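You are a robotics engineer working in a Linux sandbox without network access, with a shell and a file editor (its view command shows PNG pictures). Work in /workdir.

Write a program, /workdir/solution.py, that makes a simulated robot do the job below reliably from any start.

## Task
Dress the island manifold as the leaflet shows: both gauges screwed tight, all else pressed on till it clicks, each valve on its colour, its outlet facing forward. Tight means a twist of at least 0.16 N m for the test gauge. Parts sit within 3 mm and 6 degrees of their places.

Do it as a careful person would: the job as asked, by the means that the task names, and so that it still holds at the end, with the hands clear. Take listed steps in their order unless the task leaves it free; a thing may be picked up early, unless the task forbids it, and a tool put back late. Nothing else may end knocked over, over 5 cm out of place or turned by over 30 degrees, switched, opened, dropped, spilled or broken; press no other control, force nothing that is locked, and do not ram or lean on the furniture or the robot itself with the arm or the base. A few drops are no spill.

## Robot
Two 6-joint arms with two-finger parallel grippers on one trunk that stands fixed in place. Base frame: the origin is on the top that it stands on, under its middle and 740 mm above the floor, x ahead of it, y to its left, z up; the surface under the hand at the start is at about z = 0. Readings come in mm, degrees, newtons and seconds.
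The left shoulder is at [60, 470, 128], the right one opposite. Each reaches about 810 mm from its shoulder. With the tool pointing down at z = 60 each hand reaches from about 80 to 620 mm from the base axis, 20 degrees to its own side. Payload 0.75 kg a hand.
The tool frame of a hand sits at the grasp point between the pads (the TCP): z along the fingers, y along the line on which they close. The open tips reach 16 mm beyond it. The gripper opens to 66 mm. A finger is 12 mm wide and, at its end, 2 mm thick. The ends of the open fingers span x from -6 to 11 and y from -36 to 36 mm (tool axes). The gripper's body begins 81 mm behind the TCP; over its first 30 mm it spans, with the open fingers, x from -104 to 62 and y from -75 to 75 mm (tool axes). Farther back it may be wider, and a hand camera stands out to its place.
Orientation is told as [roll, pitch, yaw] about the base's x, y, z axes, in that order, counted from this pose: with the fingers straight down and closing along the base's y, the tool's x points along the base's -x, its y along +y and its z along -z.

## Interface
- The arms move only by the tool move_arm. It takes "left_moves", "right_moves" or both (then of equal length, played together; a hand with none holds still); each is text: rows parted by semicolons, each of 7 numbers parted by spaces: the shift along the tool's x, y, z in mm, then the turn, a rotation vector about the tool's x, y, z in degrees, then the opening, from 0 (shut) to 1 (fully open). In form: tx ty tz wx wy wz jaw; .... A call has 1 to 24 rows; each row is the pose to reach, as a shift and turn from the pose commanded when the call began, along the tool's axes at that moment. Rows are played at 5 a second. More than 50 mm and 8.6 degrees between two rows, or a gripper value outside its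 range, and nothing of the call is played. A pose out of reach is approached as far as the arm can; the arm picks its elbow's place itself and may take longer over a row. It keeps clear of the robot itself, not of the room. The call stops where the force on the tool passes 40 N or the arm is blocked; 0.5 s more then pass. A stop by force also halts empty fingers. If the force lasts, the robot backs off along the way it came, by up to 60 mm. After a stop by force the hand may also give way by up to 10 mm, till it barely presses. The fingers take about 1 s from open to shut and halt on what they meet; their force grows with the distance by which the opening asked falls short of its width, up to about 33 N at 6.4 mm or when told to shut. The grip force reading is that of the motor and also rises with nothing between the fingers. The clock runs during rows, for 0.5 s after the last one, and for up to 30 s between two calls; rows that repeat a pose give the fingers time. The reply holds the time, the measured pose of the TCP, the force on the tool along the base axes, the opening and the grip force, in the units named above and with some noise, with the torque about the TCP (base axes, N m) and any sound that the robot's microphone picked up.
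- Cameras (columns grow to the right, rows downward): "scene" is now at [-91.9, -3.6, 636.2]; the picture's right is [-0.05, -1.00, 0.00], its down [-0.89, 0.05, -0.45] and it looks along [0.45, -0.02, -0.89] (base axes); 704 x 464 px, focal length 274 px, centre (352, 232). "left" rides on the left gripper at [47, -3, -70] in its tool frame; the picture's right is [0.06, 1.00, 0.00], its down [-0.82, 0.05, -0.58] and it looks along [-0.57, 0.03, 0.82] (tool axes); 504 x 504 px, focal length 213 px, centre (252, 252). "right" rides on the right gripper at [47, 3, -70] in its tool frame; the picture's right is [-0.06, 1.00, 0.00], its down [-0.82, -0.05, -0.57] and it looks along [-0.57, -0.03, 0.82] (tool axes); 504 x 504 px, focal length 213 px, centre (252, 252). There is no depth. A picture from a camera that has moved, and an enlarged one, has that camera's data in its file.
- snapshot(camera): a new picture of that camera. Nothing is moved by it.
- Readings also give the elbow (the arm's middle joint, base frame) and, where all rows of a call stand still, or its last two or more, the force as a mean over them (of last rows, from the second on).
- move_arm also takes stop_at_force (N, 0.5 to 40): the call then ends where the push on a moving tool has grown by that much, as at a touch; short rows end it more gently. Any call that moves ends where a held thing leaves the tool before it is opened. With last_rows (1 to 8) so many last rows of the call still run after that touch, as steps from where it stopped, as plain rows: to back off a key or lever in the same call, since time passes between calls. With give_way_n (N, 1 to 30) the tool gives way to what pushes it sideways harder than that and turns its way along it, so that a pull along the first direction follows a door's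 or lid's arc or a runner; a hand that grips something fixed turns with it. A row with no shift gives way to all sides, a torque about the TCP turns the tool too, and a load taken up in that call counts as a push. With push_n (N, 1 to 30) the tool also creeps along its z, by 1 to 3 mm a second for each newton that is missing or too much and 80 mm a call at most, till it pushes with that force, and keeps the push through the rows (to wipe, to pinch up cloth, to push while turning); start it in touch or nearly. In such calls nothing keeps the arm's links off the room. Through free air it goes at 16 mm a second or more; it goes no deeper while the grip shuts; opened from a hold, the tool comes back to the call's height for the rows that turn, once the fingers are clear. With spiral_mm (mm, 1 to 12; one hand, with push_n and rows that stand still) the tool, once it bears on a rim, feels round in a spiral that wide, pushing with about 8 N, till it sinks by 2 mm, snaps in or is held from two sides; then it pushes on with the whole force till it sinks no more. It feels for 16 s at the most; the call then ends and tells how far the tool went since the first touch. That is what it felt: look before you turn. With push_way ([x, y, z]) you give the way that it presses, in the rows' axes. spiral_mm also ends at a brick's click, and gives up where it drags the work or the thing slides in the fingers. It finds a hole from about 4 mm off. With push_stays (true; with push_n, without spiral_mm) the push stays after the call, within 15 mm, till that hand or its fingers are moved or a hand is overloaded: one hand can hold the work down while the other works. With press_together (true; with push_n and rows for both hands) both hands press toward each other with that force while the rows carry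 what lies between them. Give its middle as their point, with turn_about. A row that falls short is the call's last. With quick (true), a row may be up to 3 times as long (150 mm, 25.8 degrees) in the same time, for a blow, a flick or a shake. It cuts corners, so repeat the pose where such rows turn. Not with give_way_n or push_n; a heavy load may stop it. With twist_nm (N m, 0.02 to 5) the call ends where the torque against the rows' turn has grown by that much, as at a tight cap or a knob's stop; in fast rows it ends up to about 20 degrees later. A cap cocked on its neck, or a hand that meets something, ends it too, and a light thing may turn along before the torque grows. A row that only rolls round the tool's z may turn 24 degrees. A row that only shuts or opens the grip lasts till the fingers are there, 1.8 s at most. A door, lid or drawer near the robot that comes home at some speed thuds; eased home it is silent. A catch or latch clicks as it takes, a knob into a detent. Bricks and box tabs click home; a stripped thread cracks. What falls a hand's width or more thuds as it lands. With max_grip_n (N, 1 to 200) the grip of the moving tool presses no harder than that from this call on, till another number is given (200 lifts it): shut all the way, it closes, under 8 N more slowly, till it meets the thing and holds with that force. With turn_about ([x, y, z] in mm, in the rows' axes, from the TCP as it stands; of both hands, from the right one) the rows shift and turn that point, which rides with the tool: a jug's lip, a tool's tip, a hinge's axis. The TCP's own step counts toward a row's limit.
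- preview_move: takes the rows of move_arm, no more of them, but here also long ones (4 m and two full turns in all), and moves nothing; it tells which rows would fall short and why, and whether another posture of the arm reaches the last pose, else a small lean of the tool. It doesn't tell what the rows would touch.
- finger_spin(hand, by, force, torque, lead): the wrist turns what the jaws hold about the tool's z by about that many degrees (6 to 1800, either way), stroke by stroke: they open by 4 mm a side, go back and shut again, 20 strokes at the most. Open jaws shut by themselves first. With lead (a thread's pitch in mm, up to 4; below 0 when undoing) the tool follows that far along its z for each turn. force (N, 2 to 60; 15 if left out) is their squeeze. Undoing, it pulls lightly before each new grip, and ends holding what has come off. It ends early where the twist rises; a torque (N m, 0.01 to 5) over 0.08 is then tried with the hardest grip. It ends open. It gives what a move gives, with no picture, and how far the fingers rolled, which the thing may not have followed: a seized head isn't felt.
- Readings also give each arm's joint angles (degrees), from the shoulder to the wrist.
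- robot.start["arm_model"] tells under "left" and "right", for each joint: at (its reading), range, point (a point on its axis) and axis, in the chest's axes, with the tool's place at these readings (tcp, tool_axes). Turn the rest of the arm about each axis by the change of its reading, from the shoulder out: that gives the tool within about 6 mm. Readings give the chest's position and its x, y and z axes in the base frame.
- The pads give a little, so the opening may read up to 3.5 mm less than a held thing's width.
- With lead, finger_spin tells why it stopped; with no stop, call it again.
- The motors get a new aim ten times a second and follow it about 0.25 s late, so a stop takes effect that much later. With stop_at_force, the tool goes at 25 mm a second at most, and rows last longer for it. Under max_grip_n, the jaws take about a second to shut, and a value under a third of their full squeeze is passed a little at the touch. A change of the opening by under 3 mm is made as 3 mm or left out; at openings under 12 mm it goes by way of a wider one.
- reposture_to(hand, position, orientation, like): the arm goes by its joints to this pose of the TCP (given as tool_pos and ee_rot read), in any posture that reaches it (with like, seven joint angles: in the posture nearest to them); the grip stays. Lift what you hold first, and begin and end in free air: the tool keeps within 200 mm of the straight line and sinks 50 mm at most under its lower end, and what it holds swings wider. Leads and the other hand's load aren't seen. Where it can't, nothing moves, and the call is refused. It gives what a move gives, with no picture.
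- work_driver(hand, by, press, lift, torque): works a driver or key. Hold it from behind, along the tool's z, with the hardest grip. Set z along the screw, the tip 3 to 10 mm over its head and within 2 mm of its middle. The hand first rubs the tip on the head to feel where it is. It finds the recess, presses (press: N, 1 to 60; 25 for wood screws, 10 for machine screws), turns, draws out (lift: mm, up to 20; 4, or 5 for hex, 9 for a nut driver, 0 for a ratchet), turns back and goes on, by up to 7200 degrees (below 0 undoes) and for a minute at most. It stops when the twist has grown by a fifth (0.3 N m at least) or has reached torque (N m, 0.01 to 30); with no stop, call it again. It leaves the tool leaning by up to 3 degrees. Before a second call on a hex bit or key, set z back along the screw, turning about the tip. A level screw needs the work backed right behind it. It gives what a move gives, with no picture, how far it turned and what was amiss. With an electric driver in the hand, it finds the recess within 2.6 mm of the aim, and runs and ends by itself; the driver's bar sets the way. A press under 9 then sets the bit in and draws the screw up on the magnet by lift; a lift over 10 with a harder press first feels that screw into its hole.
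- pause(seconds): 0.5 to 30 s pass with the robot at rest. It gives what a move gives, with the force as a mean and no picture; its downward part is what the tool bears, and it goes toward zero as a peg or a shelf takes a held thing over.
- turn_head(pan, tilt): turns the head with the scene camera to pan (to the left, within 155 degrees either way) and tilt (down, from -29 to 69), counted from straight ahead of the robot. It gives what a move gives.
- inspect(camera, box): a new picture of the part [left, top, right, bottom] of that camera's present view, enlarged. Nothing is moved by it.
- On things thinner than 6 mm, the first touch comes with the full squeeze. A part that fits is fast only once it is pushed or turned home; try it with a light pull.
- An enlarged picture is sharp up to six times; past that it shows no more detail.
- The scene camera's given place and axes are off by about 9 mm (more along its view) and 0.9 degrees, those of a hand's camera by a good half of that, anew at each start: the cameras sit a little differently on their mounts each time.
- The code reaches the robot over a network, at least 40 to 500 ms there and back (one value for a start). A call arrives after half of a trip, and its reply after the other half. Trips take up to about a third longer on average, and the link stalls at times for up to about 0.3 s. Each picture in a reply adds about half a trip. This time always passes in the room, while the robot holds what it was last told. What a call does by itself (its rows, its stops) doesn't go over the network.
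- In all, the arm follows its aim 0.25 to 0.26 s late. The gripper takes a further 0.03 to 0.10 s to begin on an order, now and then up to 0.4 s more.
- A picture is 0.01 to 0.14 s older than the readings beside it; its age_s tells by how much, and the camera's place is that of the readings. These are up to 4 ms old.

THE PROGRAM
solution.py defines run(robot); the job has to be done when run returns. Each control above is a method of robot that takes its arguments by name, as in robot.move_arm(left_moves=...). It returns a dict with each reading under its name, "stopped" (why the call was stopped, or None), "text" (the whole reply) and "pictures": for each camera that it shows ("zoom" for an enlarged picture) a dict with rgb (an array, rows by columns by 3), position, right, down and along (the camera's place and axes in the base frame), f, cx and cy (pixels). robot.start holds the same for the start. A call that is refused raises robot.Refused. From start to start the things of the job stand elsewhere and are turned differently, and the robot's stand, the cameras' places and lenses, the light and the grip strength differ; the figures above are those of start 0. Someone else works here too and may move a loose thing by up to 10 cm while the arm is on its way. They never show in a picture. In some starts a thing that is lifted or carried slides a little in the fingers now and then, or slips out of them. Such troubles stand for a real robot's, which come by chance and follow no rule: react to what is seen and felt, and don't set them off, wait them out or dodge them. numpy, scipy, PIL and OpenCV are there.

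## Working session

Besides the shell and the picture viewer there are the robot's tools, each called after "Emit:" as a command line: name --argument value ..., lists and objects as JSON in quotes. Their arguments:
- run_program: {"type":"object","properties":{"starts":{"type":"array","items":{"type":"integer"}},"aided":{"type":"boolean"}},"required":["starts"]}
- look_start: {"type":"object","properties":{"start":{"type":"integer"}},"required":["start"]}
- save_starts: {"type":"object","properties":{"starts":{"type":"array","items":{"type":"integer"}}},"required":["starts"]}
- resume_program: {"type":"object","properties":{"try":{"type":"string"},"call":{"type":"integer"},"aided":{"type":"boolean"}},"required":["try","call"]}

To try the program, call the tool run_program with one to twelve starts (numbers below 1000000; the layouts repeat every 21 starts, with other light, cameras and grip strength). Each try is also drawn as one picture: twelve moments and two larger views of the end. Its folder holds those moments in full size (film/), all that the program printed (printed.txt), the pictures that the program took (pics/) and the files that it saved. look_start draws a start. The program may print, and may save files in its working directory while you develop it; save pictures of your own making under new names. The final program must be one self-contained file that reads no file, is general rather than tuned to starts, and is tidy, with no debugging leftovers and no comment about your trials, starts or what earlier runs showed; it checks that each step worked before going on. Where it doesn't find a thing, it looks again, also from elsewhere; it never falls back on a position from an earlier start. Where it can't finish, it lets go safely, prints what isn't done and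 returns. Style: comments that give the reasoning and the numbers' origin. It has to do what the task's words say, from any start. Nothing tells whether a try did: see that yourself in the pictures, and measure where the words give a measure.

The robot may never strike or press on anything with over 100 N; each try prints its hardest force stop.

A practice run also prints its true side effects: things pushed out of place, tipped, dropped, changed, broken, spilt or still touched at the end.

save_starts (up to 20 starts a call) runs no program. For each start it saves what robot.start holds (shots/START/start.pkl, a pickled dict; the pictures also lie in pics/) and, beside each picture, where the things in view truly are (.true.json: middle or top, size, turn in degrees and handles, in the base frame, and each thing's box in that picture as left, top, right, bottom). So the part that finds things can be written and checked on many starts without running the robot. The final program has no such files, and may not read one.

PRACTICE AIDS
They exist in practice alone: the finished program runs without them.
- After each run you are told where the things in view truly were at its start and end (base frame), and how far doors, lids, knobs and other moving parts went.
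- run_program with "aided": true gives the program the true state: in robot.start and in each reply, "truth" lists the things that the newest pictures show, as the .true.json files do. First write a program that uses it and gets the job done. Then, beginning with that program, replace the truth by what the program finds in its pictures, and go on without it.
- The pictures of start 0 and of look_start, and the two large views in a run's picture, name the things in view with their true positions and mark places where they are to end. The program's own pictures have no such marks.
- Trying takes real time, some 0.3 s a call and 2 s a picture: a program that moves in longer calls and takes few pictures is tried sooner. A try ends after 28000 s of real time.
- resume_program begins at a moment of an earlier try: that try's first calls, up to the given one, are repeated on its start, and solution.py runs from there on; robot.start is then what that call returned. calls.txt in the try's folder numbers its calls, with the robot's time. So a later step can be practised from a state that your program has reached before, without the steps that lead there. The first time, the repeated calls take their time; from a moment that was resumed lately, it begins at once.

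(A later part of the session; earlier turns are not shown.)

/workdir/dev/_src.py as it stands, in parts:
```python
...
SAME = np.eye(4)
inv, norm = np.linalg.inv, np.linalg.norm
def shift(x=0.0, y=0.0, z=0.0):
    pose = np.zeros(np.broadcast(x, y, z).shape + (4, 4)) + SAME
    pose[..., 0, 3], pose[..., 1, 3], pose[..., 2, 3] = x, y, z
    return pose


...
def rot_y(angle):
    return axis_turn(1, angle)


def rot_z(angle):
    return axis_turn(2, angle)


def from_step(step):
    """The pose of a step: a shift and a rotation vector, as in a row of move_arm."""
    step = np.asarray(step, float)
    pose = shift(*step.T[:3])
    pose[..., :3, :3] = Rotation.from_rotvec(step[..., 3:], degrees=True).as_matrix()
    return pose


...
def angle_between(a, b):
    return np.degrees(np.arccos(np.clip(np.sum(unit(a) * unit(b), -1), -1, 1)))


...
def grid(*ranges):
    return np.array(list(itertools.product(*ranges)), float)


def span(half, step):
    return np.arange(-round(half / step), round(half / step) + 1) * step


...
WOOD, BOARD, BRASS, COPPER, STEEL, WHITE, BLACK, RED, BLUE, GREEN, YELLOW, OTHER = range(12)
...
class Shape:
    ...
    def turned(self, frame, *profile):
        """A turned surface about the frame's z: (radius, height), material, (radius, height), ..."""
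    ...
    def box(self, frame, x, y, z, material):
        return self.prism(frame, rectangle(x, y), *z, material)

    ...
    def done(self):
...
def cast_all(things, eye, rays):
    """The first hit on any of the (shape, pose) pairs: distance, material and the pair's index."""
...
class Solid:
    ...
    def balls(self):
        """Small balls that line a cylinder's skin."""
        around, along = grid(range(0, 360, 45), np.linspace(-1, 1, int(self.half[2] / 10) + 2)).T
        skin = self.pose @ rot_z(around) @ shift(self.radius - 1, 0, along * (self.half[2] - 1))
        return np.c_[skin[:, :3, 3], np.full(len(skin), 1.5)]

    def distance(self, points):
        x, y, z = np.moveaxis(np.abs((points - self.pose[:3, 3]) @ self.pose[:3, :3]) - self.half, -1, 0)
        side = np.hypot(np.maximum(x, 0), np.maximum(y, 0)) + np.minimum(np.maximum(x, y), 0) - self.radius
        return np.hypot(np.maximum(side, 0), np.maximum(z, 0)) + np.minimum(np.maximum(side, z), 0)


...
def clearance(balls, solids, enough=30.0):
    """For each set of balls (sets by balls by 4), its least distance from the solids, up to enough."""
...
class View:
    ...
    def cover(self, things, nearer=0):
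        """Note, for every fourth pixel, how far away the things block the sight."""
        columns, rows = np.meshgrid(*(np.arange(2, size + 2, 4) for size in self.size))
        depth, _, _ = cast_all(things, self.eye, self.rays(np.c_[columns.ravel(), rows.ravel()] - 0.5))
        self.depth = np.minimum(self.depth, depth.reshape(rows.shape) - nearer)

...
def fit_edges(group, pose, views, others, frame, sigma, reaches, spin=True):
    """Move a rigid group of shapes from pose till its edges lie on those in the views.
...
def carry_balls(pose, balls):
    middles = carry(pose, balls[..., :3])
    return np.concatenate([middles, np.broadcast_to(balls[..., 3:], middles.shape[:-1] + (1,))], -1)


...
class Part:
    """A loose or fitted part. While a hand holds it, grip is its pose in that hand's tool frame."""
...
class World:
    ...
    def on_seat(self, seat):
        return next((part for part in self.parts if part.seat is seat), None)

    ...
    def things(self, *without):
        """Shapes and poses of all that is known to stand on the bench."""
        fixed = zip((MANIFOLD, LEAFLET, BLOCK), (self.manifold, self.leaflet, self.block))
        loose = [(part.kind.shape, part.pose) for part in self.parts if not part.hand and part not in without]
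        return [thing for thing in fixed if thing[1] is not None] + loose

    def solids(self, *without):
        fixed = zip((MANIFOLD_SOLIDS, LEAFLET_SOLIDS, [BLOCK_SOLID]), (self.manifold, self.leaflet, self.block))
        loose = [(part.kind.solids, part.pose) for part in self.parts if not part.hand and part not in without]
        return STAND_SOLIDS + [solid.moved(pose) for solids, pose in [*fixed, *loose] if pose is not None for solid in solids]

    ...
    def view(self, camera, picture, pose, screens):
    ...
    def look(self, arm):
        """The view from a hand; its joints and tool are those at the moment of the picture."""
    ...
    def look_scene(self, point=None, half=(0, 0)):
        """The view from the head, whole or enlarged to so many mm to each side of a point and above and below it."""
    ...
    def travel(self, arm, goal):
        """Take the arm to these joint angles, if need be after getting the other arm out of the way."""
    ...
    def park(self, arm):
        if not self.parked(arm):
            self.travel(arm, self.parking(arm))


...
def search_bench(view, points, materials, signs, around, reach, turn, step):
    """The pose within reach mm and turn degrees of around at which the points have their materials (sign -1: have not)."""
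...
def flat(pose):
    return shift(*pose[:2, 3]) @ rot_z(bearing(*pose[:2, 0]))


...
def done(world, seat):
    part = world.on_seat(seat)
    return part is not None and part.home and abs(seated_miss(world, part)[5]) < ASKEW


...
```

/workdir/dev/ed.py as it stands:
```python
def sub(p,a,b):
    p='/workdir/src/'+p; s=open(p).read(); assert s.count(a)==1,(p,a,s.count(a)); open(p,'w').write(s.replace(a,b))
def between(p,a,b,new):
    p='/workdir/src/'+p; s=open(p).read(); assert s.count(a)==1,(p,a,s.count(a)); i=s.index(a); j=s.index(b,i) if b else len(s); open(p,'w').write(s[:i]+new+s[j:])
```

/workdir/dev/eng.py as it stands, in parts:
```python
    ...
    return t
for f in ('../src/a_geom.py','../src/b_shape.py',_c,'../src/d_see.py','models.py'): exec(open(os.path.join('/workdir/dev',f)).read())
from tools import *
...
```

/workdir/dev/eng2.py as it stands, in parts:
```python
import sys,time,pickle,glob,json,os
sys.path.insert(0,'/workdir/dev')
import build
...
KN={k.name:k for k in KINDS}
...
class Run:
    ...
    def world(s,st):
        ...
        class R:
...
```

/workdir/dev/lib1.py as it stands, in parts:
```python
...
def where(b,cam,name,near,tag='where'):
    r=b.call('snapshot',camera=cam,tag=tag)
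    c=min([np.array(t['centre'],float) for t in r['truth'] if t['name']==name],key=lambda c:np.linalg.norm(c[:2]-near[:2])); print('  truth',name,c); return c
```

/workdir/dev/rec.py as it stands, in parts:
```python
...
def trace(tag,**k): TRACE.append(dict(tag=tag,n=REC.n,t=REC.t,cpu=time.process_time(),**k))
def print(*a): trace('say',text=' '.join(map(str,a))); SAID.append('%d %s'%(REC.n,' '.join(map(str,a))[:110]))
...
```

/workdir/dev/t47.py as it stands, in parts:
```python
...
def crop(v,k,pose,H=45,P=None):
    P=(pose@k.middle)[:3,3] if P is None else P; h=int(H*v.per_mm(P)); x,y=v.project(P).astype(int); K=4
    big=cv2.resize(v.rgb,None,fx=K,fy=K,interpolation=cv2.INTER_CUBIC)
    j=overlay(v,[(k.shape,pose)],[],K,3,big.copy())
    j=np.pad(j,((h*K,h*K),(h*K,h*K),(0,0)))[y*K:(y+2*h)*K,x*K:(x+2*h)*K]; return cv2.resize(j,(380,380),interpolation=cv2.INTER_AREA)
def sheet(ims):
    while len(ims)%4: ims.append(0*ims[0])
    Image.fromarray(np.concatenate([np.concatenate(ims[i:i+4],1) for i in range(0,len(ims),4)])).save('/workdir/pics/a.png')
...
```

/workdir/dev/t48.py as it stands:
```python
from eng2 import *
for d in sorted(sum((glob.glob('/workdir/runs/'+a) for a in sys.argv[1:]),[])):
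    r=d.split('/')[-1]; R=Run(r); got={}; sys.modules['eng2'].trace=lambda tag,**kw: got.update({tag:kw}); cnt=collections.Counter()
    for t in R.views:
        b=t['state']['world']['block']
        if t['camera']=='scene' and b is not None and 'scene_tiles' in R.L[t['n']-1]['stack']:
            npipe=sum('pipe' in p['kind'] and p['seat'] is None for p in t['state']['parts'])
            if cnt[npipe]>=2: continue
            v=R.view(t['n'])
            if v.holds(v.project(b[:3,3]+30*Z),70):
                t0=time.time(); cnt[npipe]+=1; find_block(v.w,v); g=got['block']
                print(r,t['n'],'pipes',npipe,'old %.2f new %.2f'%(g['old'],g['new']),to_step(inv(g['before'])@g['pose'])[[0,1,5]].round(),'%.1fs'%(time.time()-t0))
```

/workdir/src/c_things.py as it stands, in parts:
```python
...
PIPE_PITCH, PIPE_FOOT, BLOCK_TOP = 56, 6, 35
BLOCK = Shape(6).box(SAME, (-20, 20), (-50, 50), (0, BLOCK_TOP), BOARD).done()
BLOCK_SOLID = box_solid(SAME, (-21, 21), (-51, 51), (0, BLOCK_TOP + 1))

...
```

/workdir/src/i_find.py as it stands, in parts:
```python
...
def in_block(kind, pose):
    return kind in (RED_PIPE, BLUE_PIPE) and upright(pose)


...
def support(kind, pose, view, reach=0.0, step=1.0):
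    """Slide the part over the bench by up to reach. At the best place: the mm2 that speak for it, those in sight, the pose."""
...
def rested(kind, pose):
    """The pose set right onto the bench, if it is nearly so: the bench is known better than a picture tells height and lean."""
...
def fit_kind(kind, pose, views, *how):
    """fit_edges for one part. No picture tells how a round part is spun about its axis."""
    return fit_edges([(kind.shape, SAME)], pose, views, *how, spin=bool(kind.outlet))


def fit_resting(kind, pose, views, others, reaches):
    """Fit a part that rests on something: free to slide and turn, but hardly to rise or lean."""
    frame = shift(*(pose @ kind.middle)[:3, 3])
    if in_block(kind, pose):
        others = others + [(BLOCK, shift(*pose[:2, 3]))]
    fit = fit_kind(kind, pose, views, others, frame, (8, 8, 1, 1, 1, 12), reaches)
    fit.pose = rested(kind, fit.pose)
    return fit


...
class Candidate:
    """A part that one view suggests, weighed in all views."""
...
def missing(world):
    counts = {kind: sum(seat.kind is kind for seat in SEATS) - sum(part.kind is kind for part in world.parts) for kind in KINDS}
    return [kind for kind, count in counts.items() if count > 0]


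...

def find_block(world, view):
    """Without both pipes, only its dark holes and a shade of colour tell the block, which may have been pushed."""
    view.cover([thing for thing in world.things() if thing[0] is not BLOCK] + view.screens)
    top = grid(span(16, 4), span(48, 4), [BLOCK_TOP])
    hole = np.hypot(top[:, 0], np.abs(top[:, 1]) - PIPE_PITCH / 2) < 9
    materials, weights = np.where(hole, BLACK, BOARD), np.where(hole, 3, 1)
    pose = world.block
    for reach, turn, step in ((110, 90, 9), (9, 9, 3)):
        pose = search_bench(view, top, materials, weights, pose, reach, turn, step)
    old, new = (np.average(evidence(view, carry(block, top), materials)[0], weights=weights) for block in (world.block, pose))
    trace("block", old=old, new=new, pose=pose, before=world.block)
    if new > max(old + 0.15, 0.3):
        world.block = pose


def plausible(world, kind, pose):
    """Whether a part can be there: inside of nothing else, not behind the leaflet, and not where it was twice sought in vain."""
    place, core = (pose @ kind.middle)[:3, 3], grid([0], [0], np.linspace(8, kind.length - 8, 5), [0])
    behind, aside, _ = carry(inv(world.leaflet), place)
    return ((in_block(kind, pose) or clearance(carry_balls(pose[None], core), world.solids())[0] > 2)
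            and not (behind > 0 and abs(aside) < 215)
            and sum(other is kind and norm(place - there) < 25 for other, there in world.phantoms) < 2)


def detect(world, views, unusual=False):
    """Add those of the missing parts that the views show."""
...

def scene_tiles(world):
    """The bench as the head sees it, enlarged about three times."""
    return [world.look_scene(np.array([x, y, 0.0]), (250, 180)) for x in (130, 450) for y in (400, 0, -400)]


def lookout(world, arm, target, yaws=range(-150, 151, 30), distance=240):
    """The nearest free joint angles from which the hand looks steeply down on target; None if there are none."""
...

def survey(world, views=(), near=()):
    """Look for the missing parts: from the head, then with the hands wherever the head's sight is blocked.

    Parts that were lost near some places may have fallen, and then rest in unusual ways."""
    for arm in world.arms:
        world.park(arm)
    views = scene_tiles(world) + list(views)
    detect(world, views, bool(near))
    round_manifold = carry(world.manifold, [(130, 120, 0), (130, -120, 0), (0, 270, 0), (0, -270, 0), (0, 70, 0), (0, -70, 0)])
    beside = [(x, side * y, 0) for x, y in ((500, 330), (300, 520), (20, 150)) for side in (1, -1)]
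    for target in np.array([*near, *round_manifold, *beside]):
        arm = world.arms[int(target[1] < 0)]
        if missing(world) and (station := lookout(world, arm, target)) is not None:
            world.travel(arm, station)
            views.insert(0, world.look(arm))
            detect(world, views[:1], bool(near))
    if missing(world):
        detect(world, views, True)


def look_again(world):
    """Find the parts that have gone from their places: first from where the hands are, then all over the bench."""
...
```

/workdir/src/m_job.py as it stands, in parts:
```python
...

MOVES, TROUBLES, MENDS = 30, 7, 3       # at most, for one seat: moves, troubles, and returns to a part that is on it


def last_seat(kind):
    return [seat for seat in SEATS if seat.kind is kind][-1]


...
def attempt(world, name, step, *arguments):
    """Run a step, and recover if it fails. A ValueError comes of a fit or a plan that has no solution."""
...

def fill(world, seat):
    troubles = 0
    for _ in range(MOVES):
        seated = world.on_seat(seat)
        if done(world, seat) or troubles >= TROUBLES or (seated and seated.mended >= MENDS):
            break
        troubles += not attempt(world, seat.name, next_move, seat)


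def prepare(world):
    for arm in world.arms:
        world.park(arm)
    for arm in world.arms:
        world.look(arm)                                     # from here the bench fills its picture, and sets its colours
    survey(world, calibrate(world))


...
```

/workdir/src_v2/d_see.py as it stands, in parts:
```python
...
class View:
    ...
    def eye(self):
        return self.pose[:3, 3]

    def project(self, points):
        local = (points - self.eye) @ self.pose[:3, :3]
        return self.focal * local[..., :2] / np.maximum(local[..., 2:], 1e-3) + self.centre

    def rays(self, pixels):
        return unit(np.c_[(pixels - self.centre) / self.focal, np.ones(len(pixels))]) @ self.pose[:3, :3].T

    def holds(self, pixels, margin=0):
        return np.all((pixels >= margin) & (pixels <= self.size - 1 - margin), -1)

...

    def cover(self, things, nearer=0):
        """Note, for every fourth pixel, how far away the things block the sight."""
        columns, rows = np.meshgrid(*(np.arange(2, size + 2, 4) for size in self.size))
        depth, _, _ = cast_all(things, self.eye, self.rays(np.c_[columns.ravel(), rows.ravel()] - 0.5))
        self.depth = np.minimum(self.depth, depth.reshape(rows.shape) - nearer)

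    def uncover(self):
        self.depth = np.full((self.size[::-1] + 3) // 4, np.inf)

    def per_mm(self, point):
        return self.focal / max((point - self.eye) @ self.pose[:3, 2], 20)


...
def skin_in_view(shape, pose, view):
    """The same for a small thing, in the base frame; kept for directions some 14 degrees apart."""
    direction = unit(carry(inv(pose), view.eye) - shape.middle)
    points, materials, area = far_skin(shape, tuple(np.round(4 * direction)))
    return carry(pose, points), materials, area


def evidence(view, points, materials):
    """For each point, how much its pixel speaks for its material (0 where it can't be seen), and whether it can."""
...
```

```bash
cd /workdir/dev; export OMP_NUM_THREADS=1 OPENBLAS_NUM_THREADS=1; cat > /tmp/e.py <<'E'
import sys; sys.path.insert(0,'/workdir/dev')
from ed import *
between('i_find.py','def find_block(','def plausible(','''def find_block(world, view):
    """Without both pipes, only its dark holes and a shade of colour tell the block, which may have been pushed."""
    others = [thing for thing in world.things() if thing[0] is not BLOCK]
    view.cover(others + view.screens, 60)
    top = grid(span(28, 4), span(58, 4), [BLOCK_TOP])
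    hole, beside = np.hypot(top[:, 0], np.abs(top[:, 1]) - PIPE_PITCH / 2) < 9, BLOCK_SOLID.distance(top) > 0
    pose = world.block
    for reach, turn, step in ((110, 90, 9), (9, 9, 3)):
        pose = search_bench(view, top, np.where(hole, BLACK, BOARD), np.select([hole, beside], [2, -1], 1), pose, reach, turn, step)
    old, new = (fit_edges([(BLOCK, SAME)], start, [view], others, start, (6, 6, 0.1, 0.1, 0.1, 6), (6, 3, 2)) for start in (world.block, pose))
    trace("block", old=(old.share, old.count), new=(new.share, new.count), pose=new.pose, before=world.block)
    if new.share > 0.3 and new.count > 1.5 * old.count:
        world.block = flat(new.pose)


''')
sub('c_things.py','''BLOCK = Shape(6).box(SAME, (-20, 20), (-50, 50), (0, BLOCK_TOP), BOARD).done()
''','''BLOCK = Shape(3).box(SAME, (-20, 20), (-50, 50), (0, BLOCK_TOP), BOARD)
for y in (-PIPE_PITCH / 2, PIPE_PITCH / 2):
    BLOCK.turned(shift(0, y, BLOCK_TOP + 0.1), (11.6, 0), BLACK, (0, 0))
BLOCK.done()
''')
sub('i_find.py','others = others + [(BLOCK, shift(*pose[:2, 3]))]','others = others + [(BLOCK, shift(*pose[:2, 3]) @ shift(y=PIPE_PITCH / 2))]')
E
python3 /tmp/e.py; sed -i "s/'old %.2f new %.2f'%(g\['old'\],g\['new'\])/'old %.2f %d new %.2f %d'%(*g['old'],*g['new'])/" t48.py; python3 t48.py '028*' '026*' '021*'
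```

```text
021_start0 308 pipes 1 old 0.26 34 new 0.03 5 [-28. -26.   4.] 2.6s
021_start0 322 pipes 1 old 0.21 28 new 0.04 6 [-28. -37.  12.] 2.5s
021_start3 138 pipes 2 old 0.38 42 new 0.05 7 [-28. -14.   1.] 2.5s
021_start3 175 pipes 2 old 0.34 37 new 0.04 6 [-27. -15.   1.] 2.5s
021_start3 1717 pipes 1 old 0.19 24 new 0.07 11 [-27. -14.   5.] 2.5s
021_start3 1820 pipes 0 old 0.29 46 new 0.15 21 [-26.  21. -78.] 2.6s
021_start3 1832 pipes 0 old 0.30 48 new 0.15 21 [-25.  19. -74.] 2.6s
021_start5 251 pipes 1 old 0.18 21 new 0.05 6 [-27. -17.   7.] 2.5s
021_start5 261 pipes 1 old 0.21 24 new 0.05 6 [-25. -20.   7.] 2.5s
026_start16 350 pipes 0 old 0.31 50 new 0.30 48 [ 2.  2. -1.] 2.5s
028_start21 74 pipes 2 old 0.40 42 new 0.04 6 [-28. -25.  -2.] 2.6s
028_start21 179 pipes 2 old 0.43 44 new 0.05 8 [-27. -21.  -5.] 2.4s
028_start21 1136 pipes 0 old 0.37 59 new 0.38 61 [-0. -2. -1.] 2.5s
028_start21 1188 pipes 0 old 0.38 61 new 0.29 47 [ 0.  2. -1.] 2.6s
028_start23 334 pipes 0 old 0.29 47 new 0.29 47 [1. 2. 1.] 2.6s
028_start23 438 pipes 0 old 0.30 48 new 0.30 49 [1. 2. 1.] 2.5s
028_start28 54 pipes 2 old 0.42 45 new 0.04 6 [-29.   0.   1.] 2.6s
028_start28 64 pipes 2 old 0.46 50 new 0.04 6 [-28.   0.   1.] 2.6s
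028_start30 174 pipes 2 old 0.48 59 new 0.11 18 [32. -1.  1.] 2.6s
028_start30 213 pipes 2 old 0.42 53 new 0.15 24 [30.  2. -3.] 2.5s
028_start31 352 pipes 0 old 0.21 34 new 0.13 21 [-23.  10. -51.] 2.5s
028_start32 77 pipes 2 old 0.22 24 new 0.26 27 [3. 2. 0.] 2.6s
028_start32 87 pipes 2 old 0.19 21 new 0.23 24 [3. 3. 0.] 2.6s
028_start32 1441 pipes 0 old 0.08 13 new 0.19 31 [-20.  10. -21.] 2.6s
028_start32 1497 pipes 0 old 0.06 10 new 0.19 30 [-20.  10. -21.] 2.5s
028_start33 76 pipes 2 old 0.46 52 new 0.04 6 [-28. -14.  -7.] 2.6s
028_start33 140 pipes 2 old 0.48 54 new 0.04 6 [-28. -14.  -7.] 2.5s
028_start33 1280 pipes 0 old 0.39 62 new 0.36 58 [-4.  2. -1.] 2.6s
028_start33 1332 pipes 0 old 0.37 60 new 0.36 58 [-4.  2. -1.] 2.6s
028_start34 151 pipes 2 old 0.47 47 new 0.07 8 [-53. -43. -13.] 2.6s
028_start34 168 pipes 2 old 0.44 44 new 0.06 7 [-47. -39.  -7.] 2.7s
028_start35 151 pipes 2 old 0.25 28 new 0.05 7 [25. 13. -3.] 2.6s
028_start35 193 pipes 2 old 0.28 29 new 0.06 9 [25.  9. -3.] 2.6s
028_start35 738 pipes 0 old 0.32 51 new 0.31 50 [-3.  2. -1.] 2.6s
028_start35 1342 pipes 0 old 0.33 53 new 0.34 54 [-3.  2. -1.] 2.7s
028_start36 353 pipes 0 old 0.31 48 new 0.28 45 [1. 2. 0.] 2.6s
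028_start36 399 pipes 0 old 0.32 50 new 0.30 48 [1. 2. 0.] 2.6s
```

```bash
cd /workdir/dev; export OMP_NUM_THREADS=1 OPENBLAS_NUM_THREADS=1; cat > /tmp/e.py <<'E'
import sys; sys.path.insert(0,'/workdir/dev')
from ed import *
sub('i_find.py','if new.share > 0.3 and new.count > 1.5 * old.count:','if new.count > max(1.5 * old.count, 24):')
between('d_see.py','    def cover(self','    def uncover','''    def cover(self, things, nearer=0, but=None):
        """Note, for every fourth pixel, how far away the things block the sight; less nearer, but not on one material."""
        columns, rows = np.meshgrid(*(np.arange(2, size + 2, 4) for size in self.size))
        depth, material, _ = cast_all(things, self.eye, self.rays(np.c_[columns.ravel(), rows.ravel()] - 0.5))
        self.depth = np.minimum(self.depth, (depth - nearer * (material != but)).reshape(rows.shape))

''')
sub('i_find.py','''def scene_tiles(world):''','''def tumbled(kind, spot, views, solids):
    """The pose, at any slant, in which the part passes through spot and suits the views' colours best."""
    def best_of(poses):
        poses = poses[clearance(carry_balls(poses, core(kind)), solids) > 2]
        votes = [sum(evidence(view, points, materials)[0].sum() * area for view in views
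                     for points, materials, area in [skin_in_view(kind.shape, pose, view)]) for pose in poses]
        return poses[np.argmax(votes)]

    yaw, tilt, spin, share = grid(range(0, 360, 30), range(0, 181, 30), range(0, 360 if kind.outlet else 1, 60), (0.15, 0.5, 0.85)).T
    pose = best_of(shift(*spot) @ rot_z(yaw) @ rot_y(tilt) @ rot_z(spin) @ shift(z=-share * kind.length))
    nudges = np.r_[np.zeros((1, 6)), np.eye(6), -np.eye(6)] * (1, 1, 1, 3, 3, 6)
    for size in np.repeat((5, 3, 1.5), 6):
        pose = best_of(pose @ kind.middle @ from_step(size * nudges) @ inv(kind.middle))
    return pose


def detect_strays(world, views):
    """A part that fell may lie on the manifold's board, across its tubes or against something else.

    It is where several views have one of its colours, not counting pixels that show known things other than the board."""
    for view in views:
        view.uncover()
        view.cover(world.things() + view.screens, 200, BOARD)
    points = grid(range(-20, 640, 7), range(-620, 621, 7), range(10, 110, 7))
    for kind in missing(world):
        votes = np.max([sum(evidence(view, points, mark)[0] for view in views) for mark in kind.marks], 0)
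        spots = points[np.argsort(-votes)[:min(np.sum(votes > 1.5), 3000)]]
        spots = spots[clearance(np.c_[spots, 0 * spots[:, 0]][:, None], world.solids()) > 4]
        for _ in range(3):
            if not len(spots) or kind not in missing(world):
                break
            spot, spots = spots[0], spots[norm(spots - spots[0], axis=1) > 30]
            near = sorted((view for view in views if evidence(view, spot + 8 * grid(*[(-1, 0, 1)] * 3), BOARD)[1].mean() > 0.3),
                          key=lambda view: -view.per_mm(spot))[:5]
            pose = tumbled(kind, spot, near, world.solids())
            fit = fit_kind(kind, pose, near, world.things(), pose @ kind.middle, (4, 4, 4, 8, 8, 12), (5, 3, 2, 1.5))
            share = Candidate(kind, fit.pose, near).share
            trace("stray", kind=kind.name, spot=spot, share=fit.share, count=fit.count, colour=share, pose=fit.pose, views=len(near))
            if fit.share > 0.35 and fit.count > 50 and share > 0.35 and plausible(world, kind, fit.pose):
                world.parts.append(Part(kind, rested(kind, fit.pose)))


def scene_tiles(world):''')
sub('i_find.py','''    place, core = (pose @ kind.middle)[:3, 3], grid([0], [0], np.linspace(8, kind.length - 8, 5), [0])
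''','''    place = (pose @ kind.middle)[:3, 3]
''')
sub('i_find.py','carry_balls(pose[None], core), world','carry_balls(pose[None], core(kind)), world')
sub('i_find.py','''def plausible(''','''def core(kind):
    """Points on a part's axis, well inside of it, as balls."""
    return grid([0], [0], np.linspace(8, kind.length - 8, 5), [0])


def plausible(''')
between('i_find.py','''    for arm in world.arms:
        world.park(arm)
    views = scene_tiles''','''    round_manifold''','''    for arm in world.arms:
        world.park(arm)
        arm.jaw = 1.0                                       # shut fingers would fill much of the hand's picture
    if world.block is not None and sum(in_block(part.kind, part.pose) for part in world.loose) < 2:
        find_block(world, world.look_scene(world.block[:3, 3], (250, 180)))
    views = scene_tiles(world) + list(views)
    detect(world, views, bool(near))
''')
sub('i_find.py','''    if missing(world):
        detect(world, views, True)
''','''    if missing(world):
        detect(world, views, True)
    if missing(world):
        detect_strays(world, views)
''')
E
python3 /tmp/e.py; cat > t49.py <<'E'
from eng2 import *
from t47 import crop,sheet
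r=sys.argv[1]; n0,n1=map(int,sys.argv[2:4]); R=Run(r); got=[]; sys.modules['eng2'].trace=lambda tag,**kw: got.append(kw)
vs=[R.view(t['n']) for t in R.views if n0<=t['n']<=n1]; w=vs[-1].w
for nm in sys.argv[4:]: w.parts.remove([p for p in w.loose if p.kind.name==nm][0])
print(len(vs),[k.name for k in missing(w)]); t0=time.time(); detect_strays(w,vs); print('%.1f s'%(time.time()-t0),[k.name for k in missing(w)]); ims=[]
for g in got:
    print(g['kind'],g['spot'],'share %.2f count %d colour %.2f'%(g['share'],g['count'],g['colour']),g['views'],(g['pose']@KN[g['kind']].middle)[:3,3],angle_between(g['pose'][:3,2],Z))
    k=KN[g['kind']]
    for v in sorted([v for v in vs if v.holds(v.project(g['spot']),20)],key=lambda v:-support(k,g['pose'],v)[1])[:4]:
        if len(ims)<12: ims.append(crop(v,k,g['pose'],60))
if ims: sheet(ims)
E
python3 t49.py 028_start36 344 386
```

```text
19 ['cap']
2.5 s []
cap [ 337. -172.   31.] share 0.38 count 63 colour 0.80 5 [ 333.09 -166.81   24.09] 51.8379532017783
cap [ 323. -158.   59.] share 0.35 count 78 colour 0.54 5 [ 315.46 -158.63   46.18] 62.67106729758462
```

View /workdir/pics/a.png

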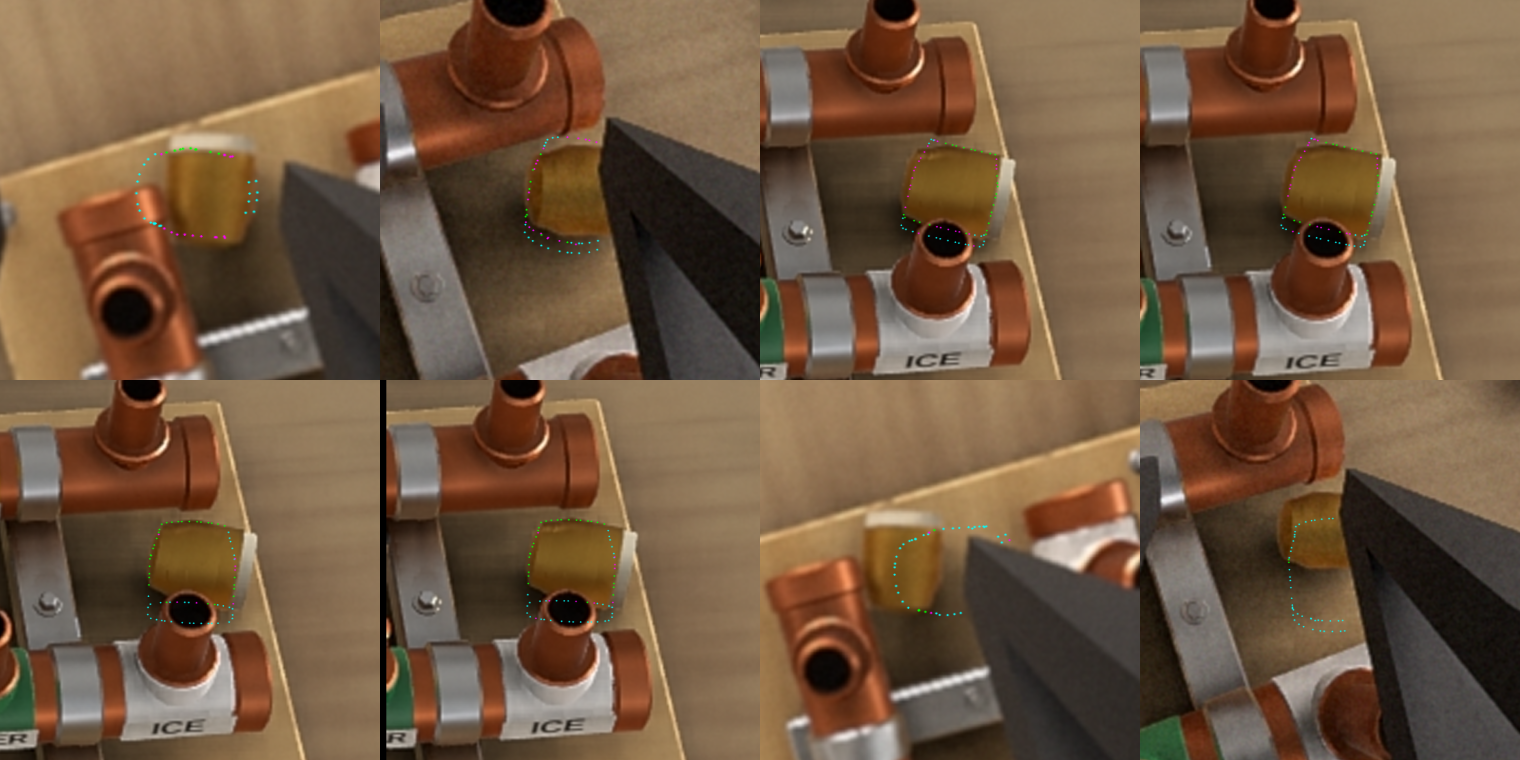

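```bash
cd /workdir/dev; export OMP_NUM_THREADS=1 OPENBLAS_NUM_THREADS=1; cat > /tmp/e.py <<'E'
import sys; sys.path.insert(0,'/workdir/dev')
from ed import *
between('i_find.py','def tumbled(','def scene_tiles','')
sub('i_find.py','''def survey(world''','''def fit_tumbled(world, kind, spot, views):
    """Fit a part that passes through spot at any slant: the colours suggest a dozen poses, and the edges decide."""
    def ranked(poses):
        votes = [sum(evidence(view, points, materials)[0].sum() * area for view in views
                     for points, materials, area in [skin_in_view(kind.shape, pose, view)]) for pose in poses]
        return poses[np.argsort(votes)[::-1]]

    for view in views:
        view.uncover()
        view.cover(world.things() + view.screens)
    yaw, tilt, spin, share = grid(range(0, 360, 30), range(0, 181, 30), range(0, 360 if kind.outlet else 1, 60), (0.15, 0.5, 0.85)).T
    poses = ranked(shift(*spot) @ rot_z(yaw) @ rot_y(tilt) @ rot_z(spin) @ shift(z=-share * kind.length))
    nudges, fits = np.r_[np.zeros((1, 6)), np.eye(6), -np.eye(6)] * (1, 1, 1, 2, 2, 4), []
    while len(poses) and len(fits) < 12:
        pose = poses[0]
        poses = poses[(angle_between(poses[:, :3, 2], pose[:3, 2]) > 40) | (bool(kind.outlet) & (poses[:, :3, 0] @ pose[:3, 0] < 0))]
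        for size in np.repeat((5, 2.5), 5):
            pose = ranked(pose @ kind.middle @ from_step(size * nudges) @ inv(kind.middle))[0]
        fits.append(fit_kind(kind, pose, views, world.things(), pose @ kind.middle, (4, 4, 4, 10, 10, 15), (5, 3, 2, 1.5)))
    return max(fits, key=lambda fit: fit.count * fit.share)


def stray_spots(world, kind, views):
    """Up to three places in the open where several views have one of the part's colours."""
    points = grid(range(-20, 640, 7), range(-620, 621, 7), range(10, 110, 7))
    votes = np.max([sum(evidence(view, points, mark)[0] for view in views) for mark in kind.marks], 0)
    points = points[np.argsort(-votes)[:min(np.sum(votes > 1.5), 3000)]]
    points, spots = points[clearance(np.c_[points, 0 * points[:, 0]][:, None], world.solids()) > 4], []
    while len(points) and len(spots) < 3:
        spots.append(points[0])
        points = points[norm(points - points[0], axis=1) > 40]
    return spots


def look_round(world, spot):
    """Close views of a place from all sides that a hand gets to, and one from the head."""
    views = []
    for arm in sorted(world.arms, key=lambda arm: -arm.side * spot[1]):
        for yaw in (-135, -45, 45, 135):
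            if len(views) < 4 and (station := lookout(world, arm, spot, (yaw - 15, yaw, yaw + 15), 190)) is not None:
                world.travel(arm, station)
                views.append(world.look(arm))
        world.park(arm)
    return views + [world.look_scene(spot, (120, 90))]


def detect_strays(world, views):
    """A part that fell may lie on the manifold's board, across its tubes or against something else."""
    for view in views:
        view.uncover()
        view.cover(world.things() + view.screens, 200, BOARD)       # the colours of known things are no sign of it
    for kind in missing(world):
        for spot in stray_spots(world, kind, views):
            if kind in missing(world):
                close = look_round(world, spot)
                fit = fit_tumbled(world, kind, spot, close)
                colours = Candidate(kind, fit.pose, close).share
                trace("stray", kind=kind.name, spot=spot, share=fit.share, count=fit.count, colour=colours, pose=fit.pose, views=len(close))
                if fit.share > 0.4 and fit.count > 50 and colours > 0.35 and plausible(world, kind, fit.pose):
                    world.parts.append(Part(kind, rested(kind, fit.pose)))


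def survey(world''')
between('m_job.py','def fill(world','def prepare','''def fill(world, seat):
    troubles = searches = 0
    for _ in range(MOVES):
        seated = world.on_seat(seat)
        searches += not seated and not any(part.kind is seat.kind and not part.seat for part in world.parts)
        if done(world, seat) or troubles >= TROUBLES or searches > SEARCHES or (seated and seated.mended >= MENDS):
            break
        troubles += not attempt(world, seat.name, next_move, seat)


''')
between('m_job.py','MOVES, TROUBLES','def last_seat','''# At most, for one seat in one round: moves, troubles and searches for its part; and in all, returns to a part that is on it.
MOVES, TROUBLES, SEARCHES, MENDS = 30, 7, 3, 3


''')
E
python3 /tmp/e.py; cat >> t49.py <<'E'
E
python3 - <<'E'
s=open('t49.py').read()
s=s.replace("print(len(vs)","import copy\nsys.modules['eng2'].look_round=lambda w,spot: [copy.copy(v) for v in sorted([v for v in vs if v.holds(v.project(spot),20) and (v.uncover(),v.cover(w.things()+v.screens),evidence(v,spot+8*grid(*[(-1,0,1)]*3),BOARD)[1].mean())[2]>.5],key=lambda v:-v.per_mm(spot))[:5]]\nprint(len(vs)")
open('t49.py','w').write(s)
E
python3 t49.py 028_start36 344 386; cp ../pics/a.png ../pics/b.png; python3 t49.py 028_start32 1435 1472
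```

```text
19 ['cap']
5.0 s []
cap [ 337. -172.   31.] share 0.70 count 162 colour 0.70 5 [ 328.97 -166.48   31.24] 89.81778894361157
19 ['green valve']
6.7 s ['green valve']
green valve [386. 388.  10.] share 0.82 count 601 colour 0.88 5 [356.92 369.89  11.59] 92.55621247608237
```

View /workdir/pics/b.png

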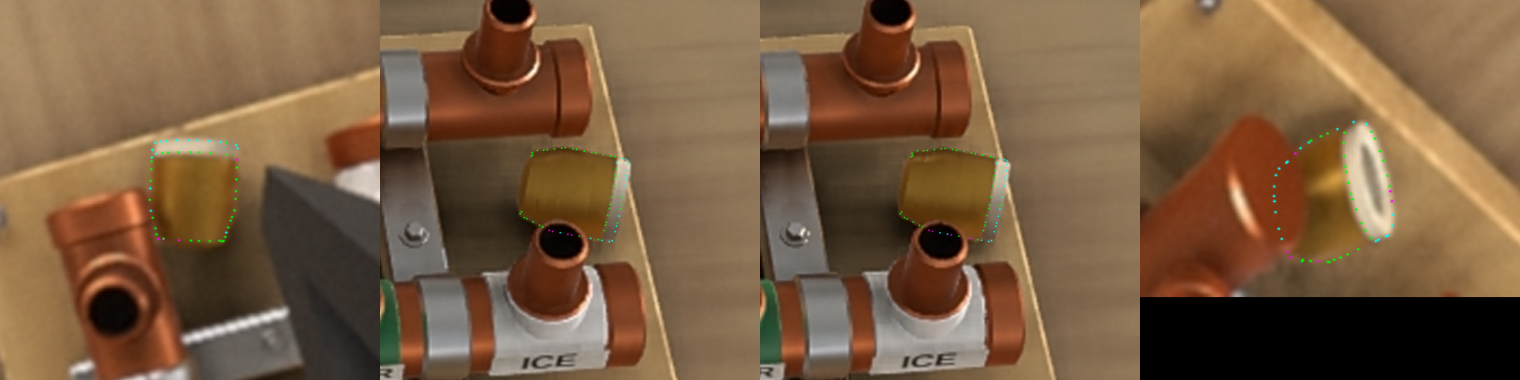

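```bash
cd /workdir; ls; wc -l src/*.py
```

```text
dev
pics
runs
shots
solution.py
src
src_v1
src_v2
start0
    92 src/a_geom.py
   136 src/b_shape.py
    42 src/b_solid.py
    29 src/c_colours.py
   156 src/c_things.py
   228 src/d_see.py
   125 src/e_body.py
   179 src/f_arm.py
   183 src/g_world.py
   132 src/h_measure.py
   310 src/i_find.py
   264 src/j_plan.py
   166 src/k_handle.py
   249 src/l_fit.py
   165 src/m_job.py
  2456 total
```

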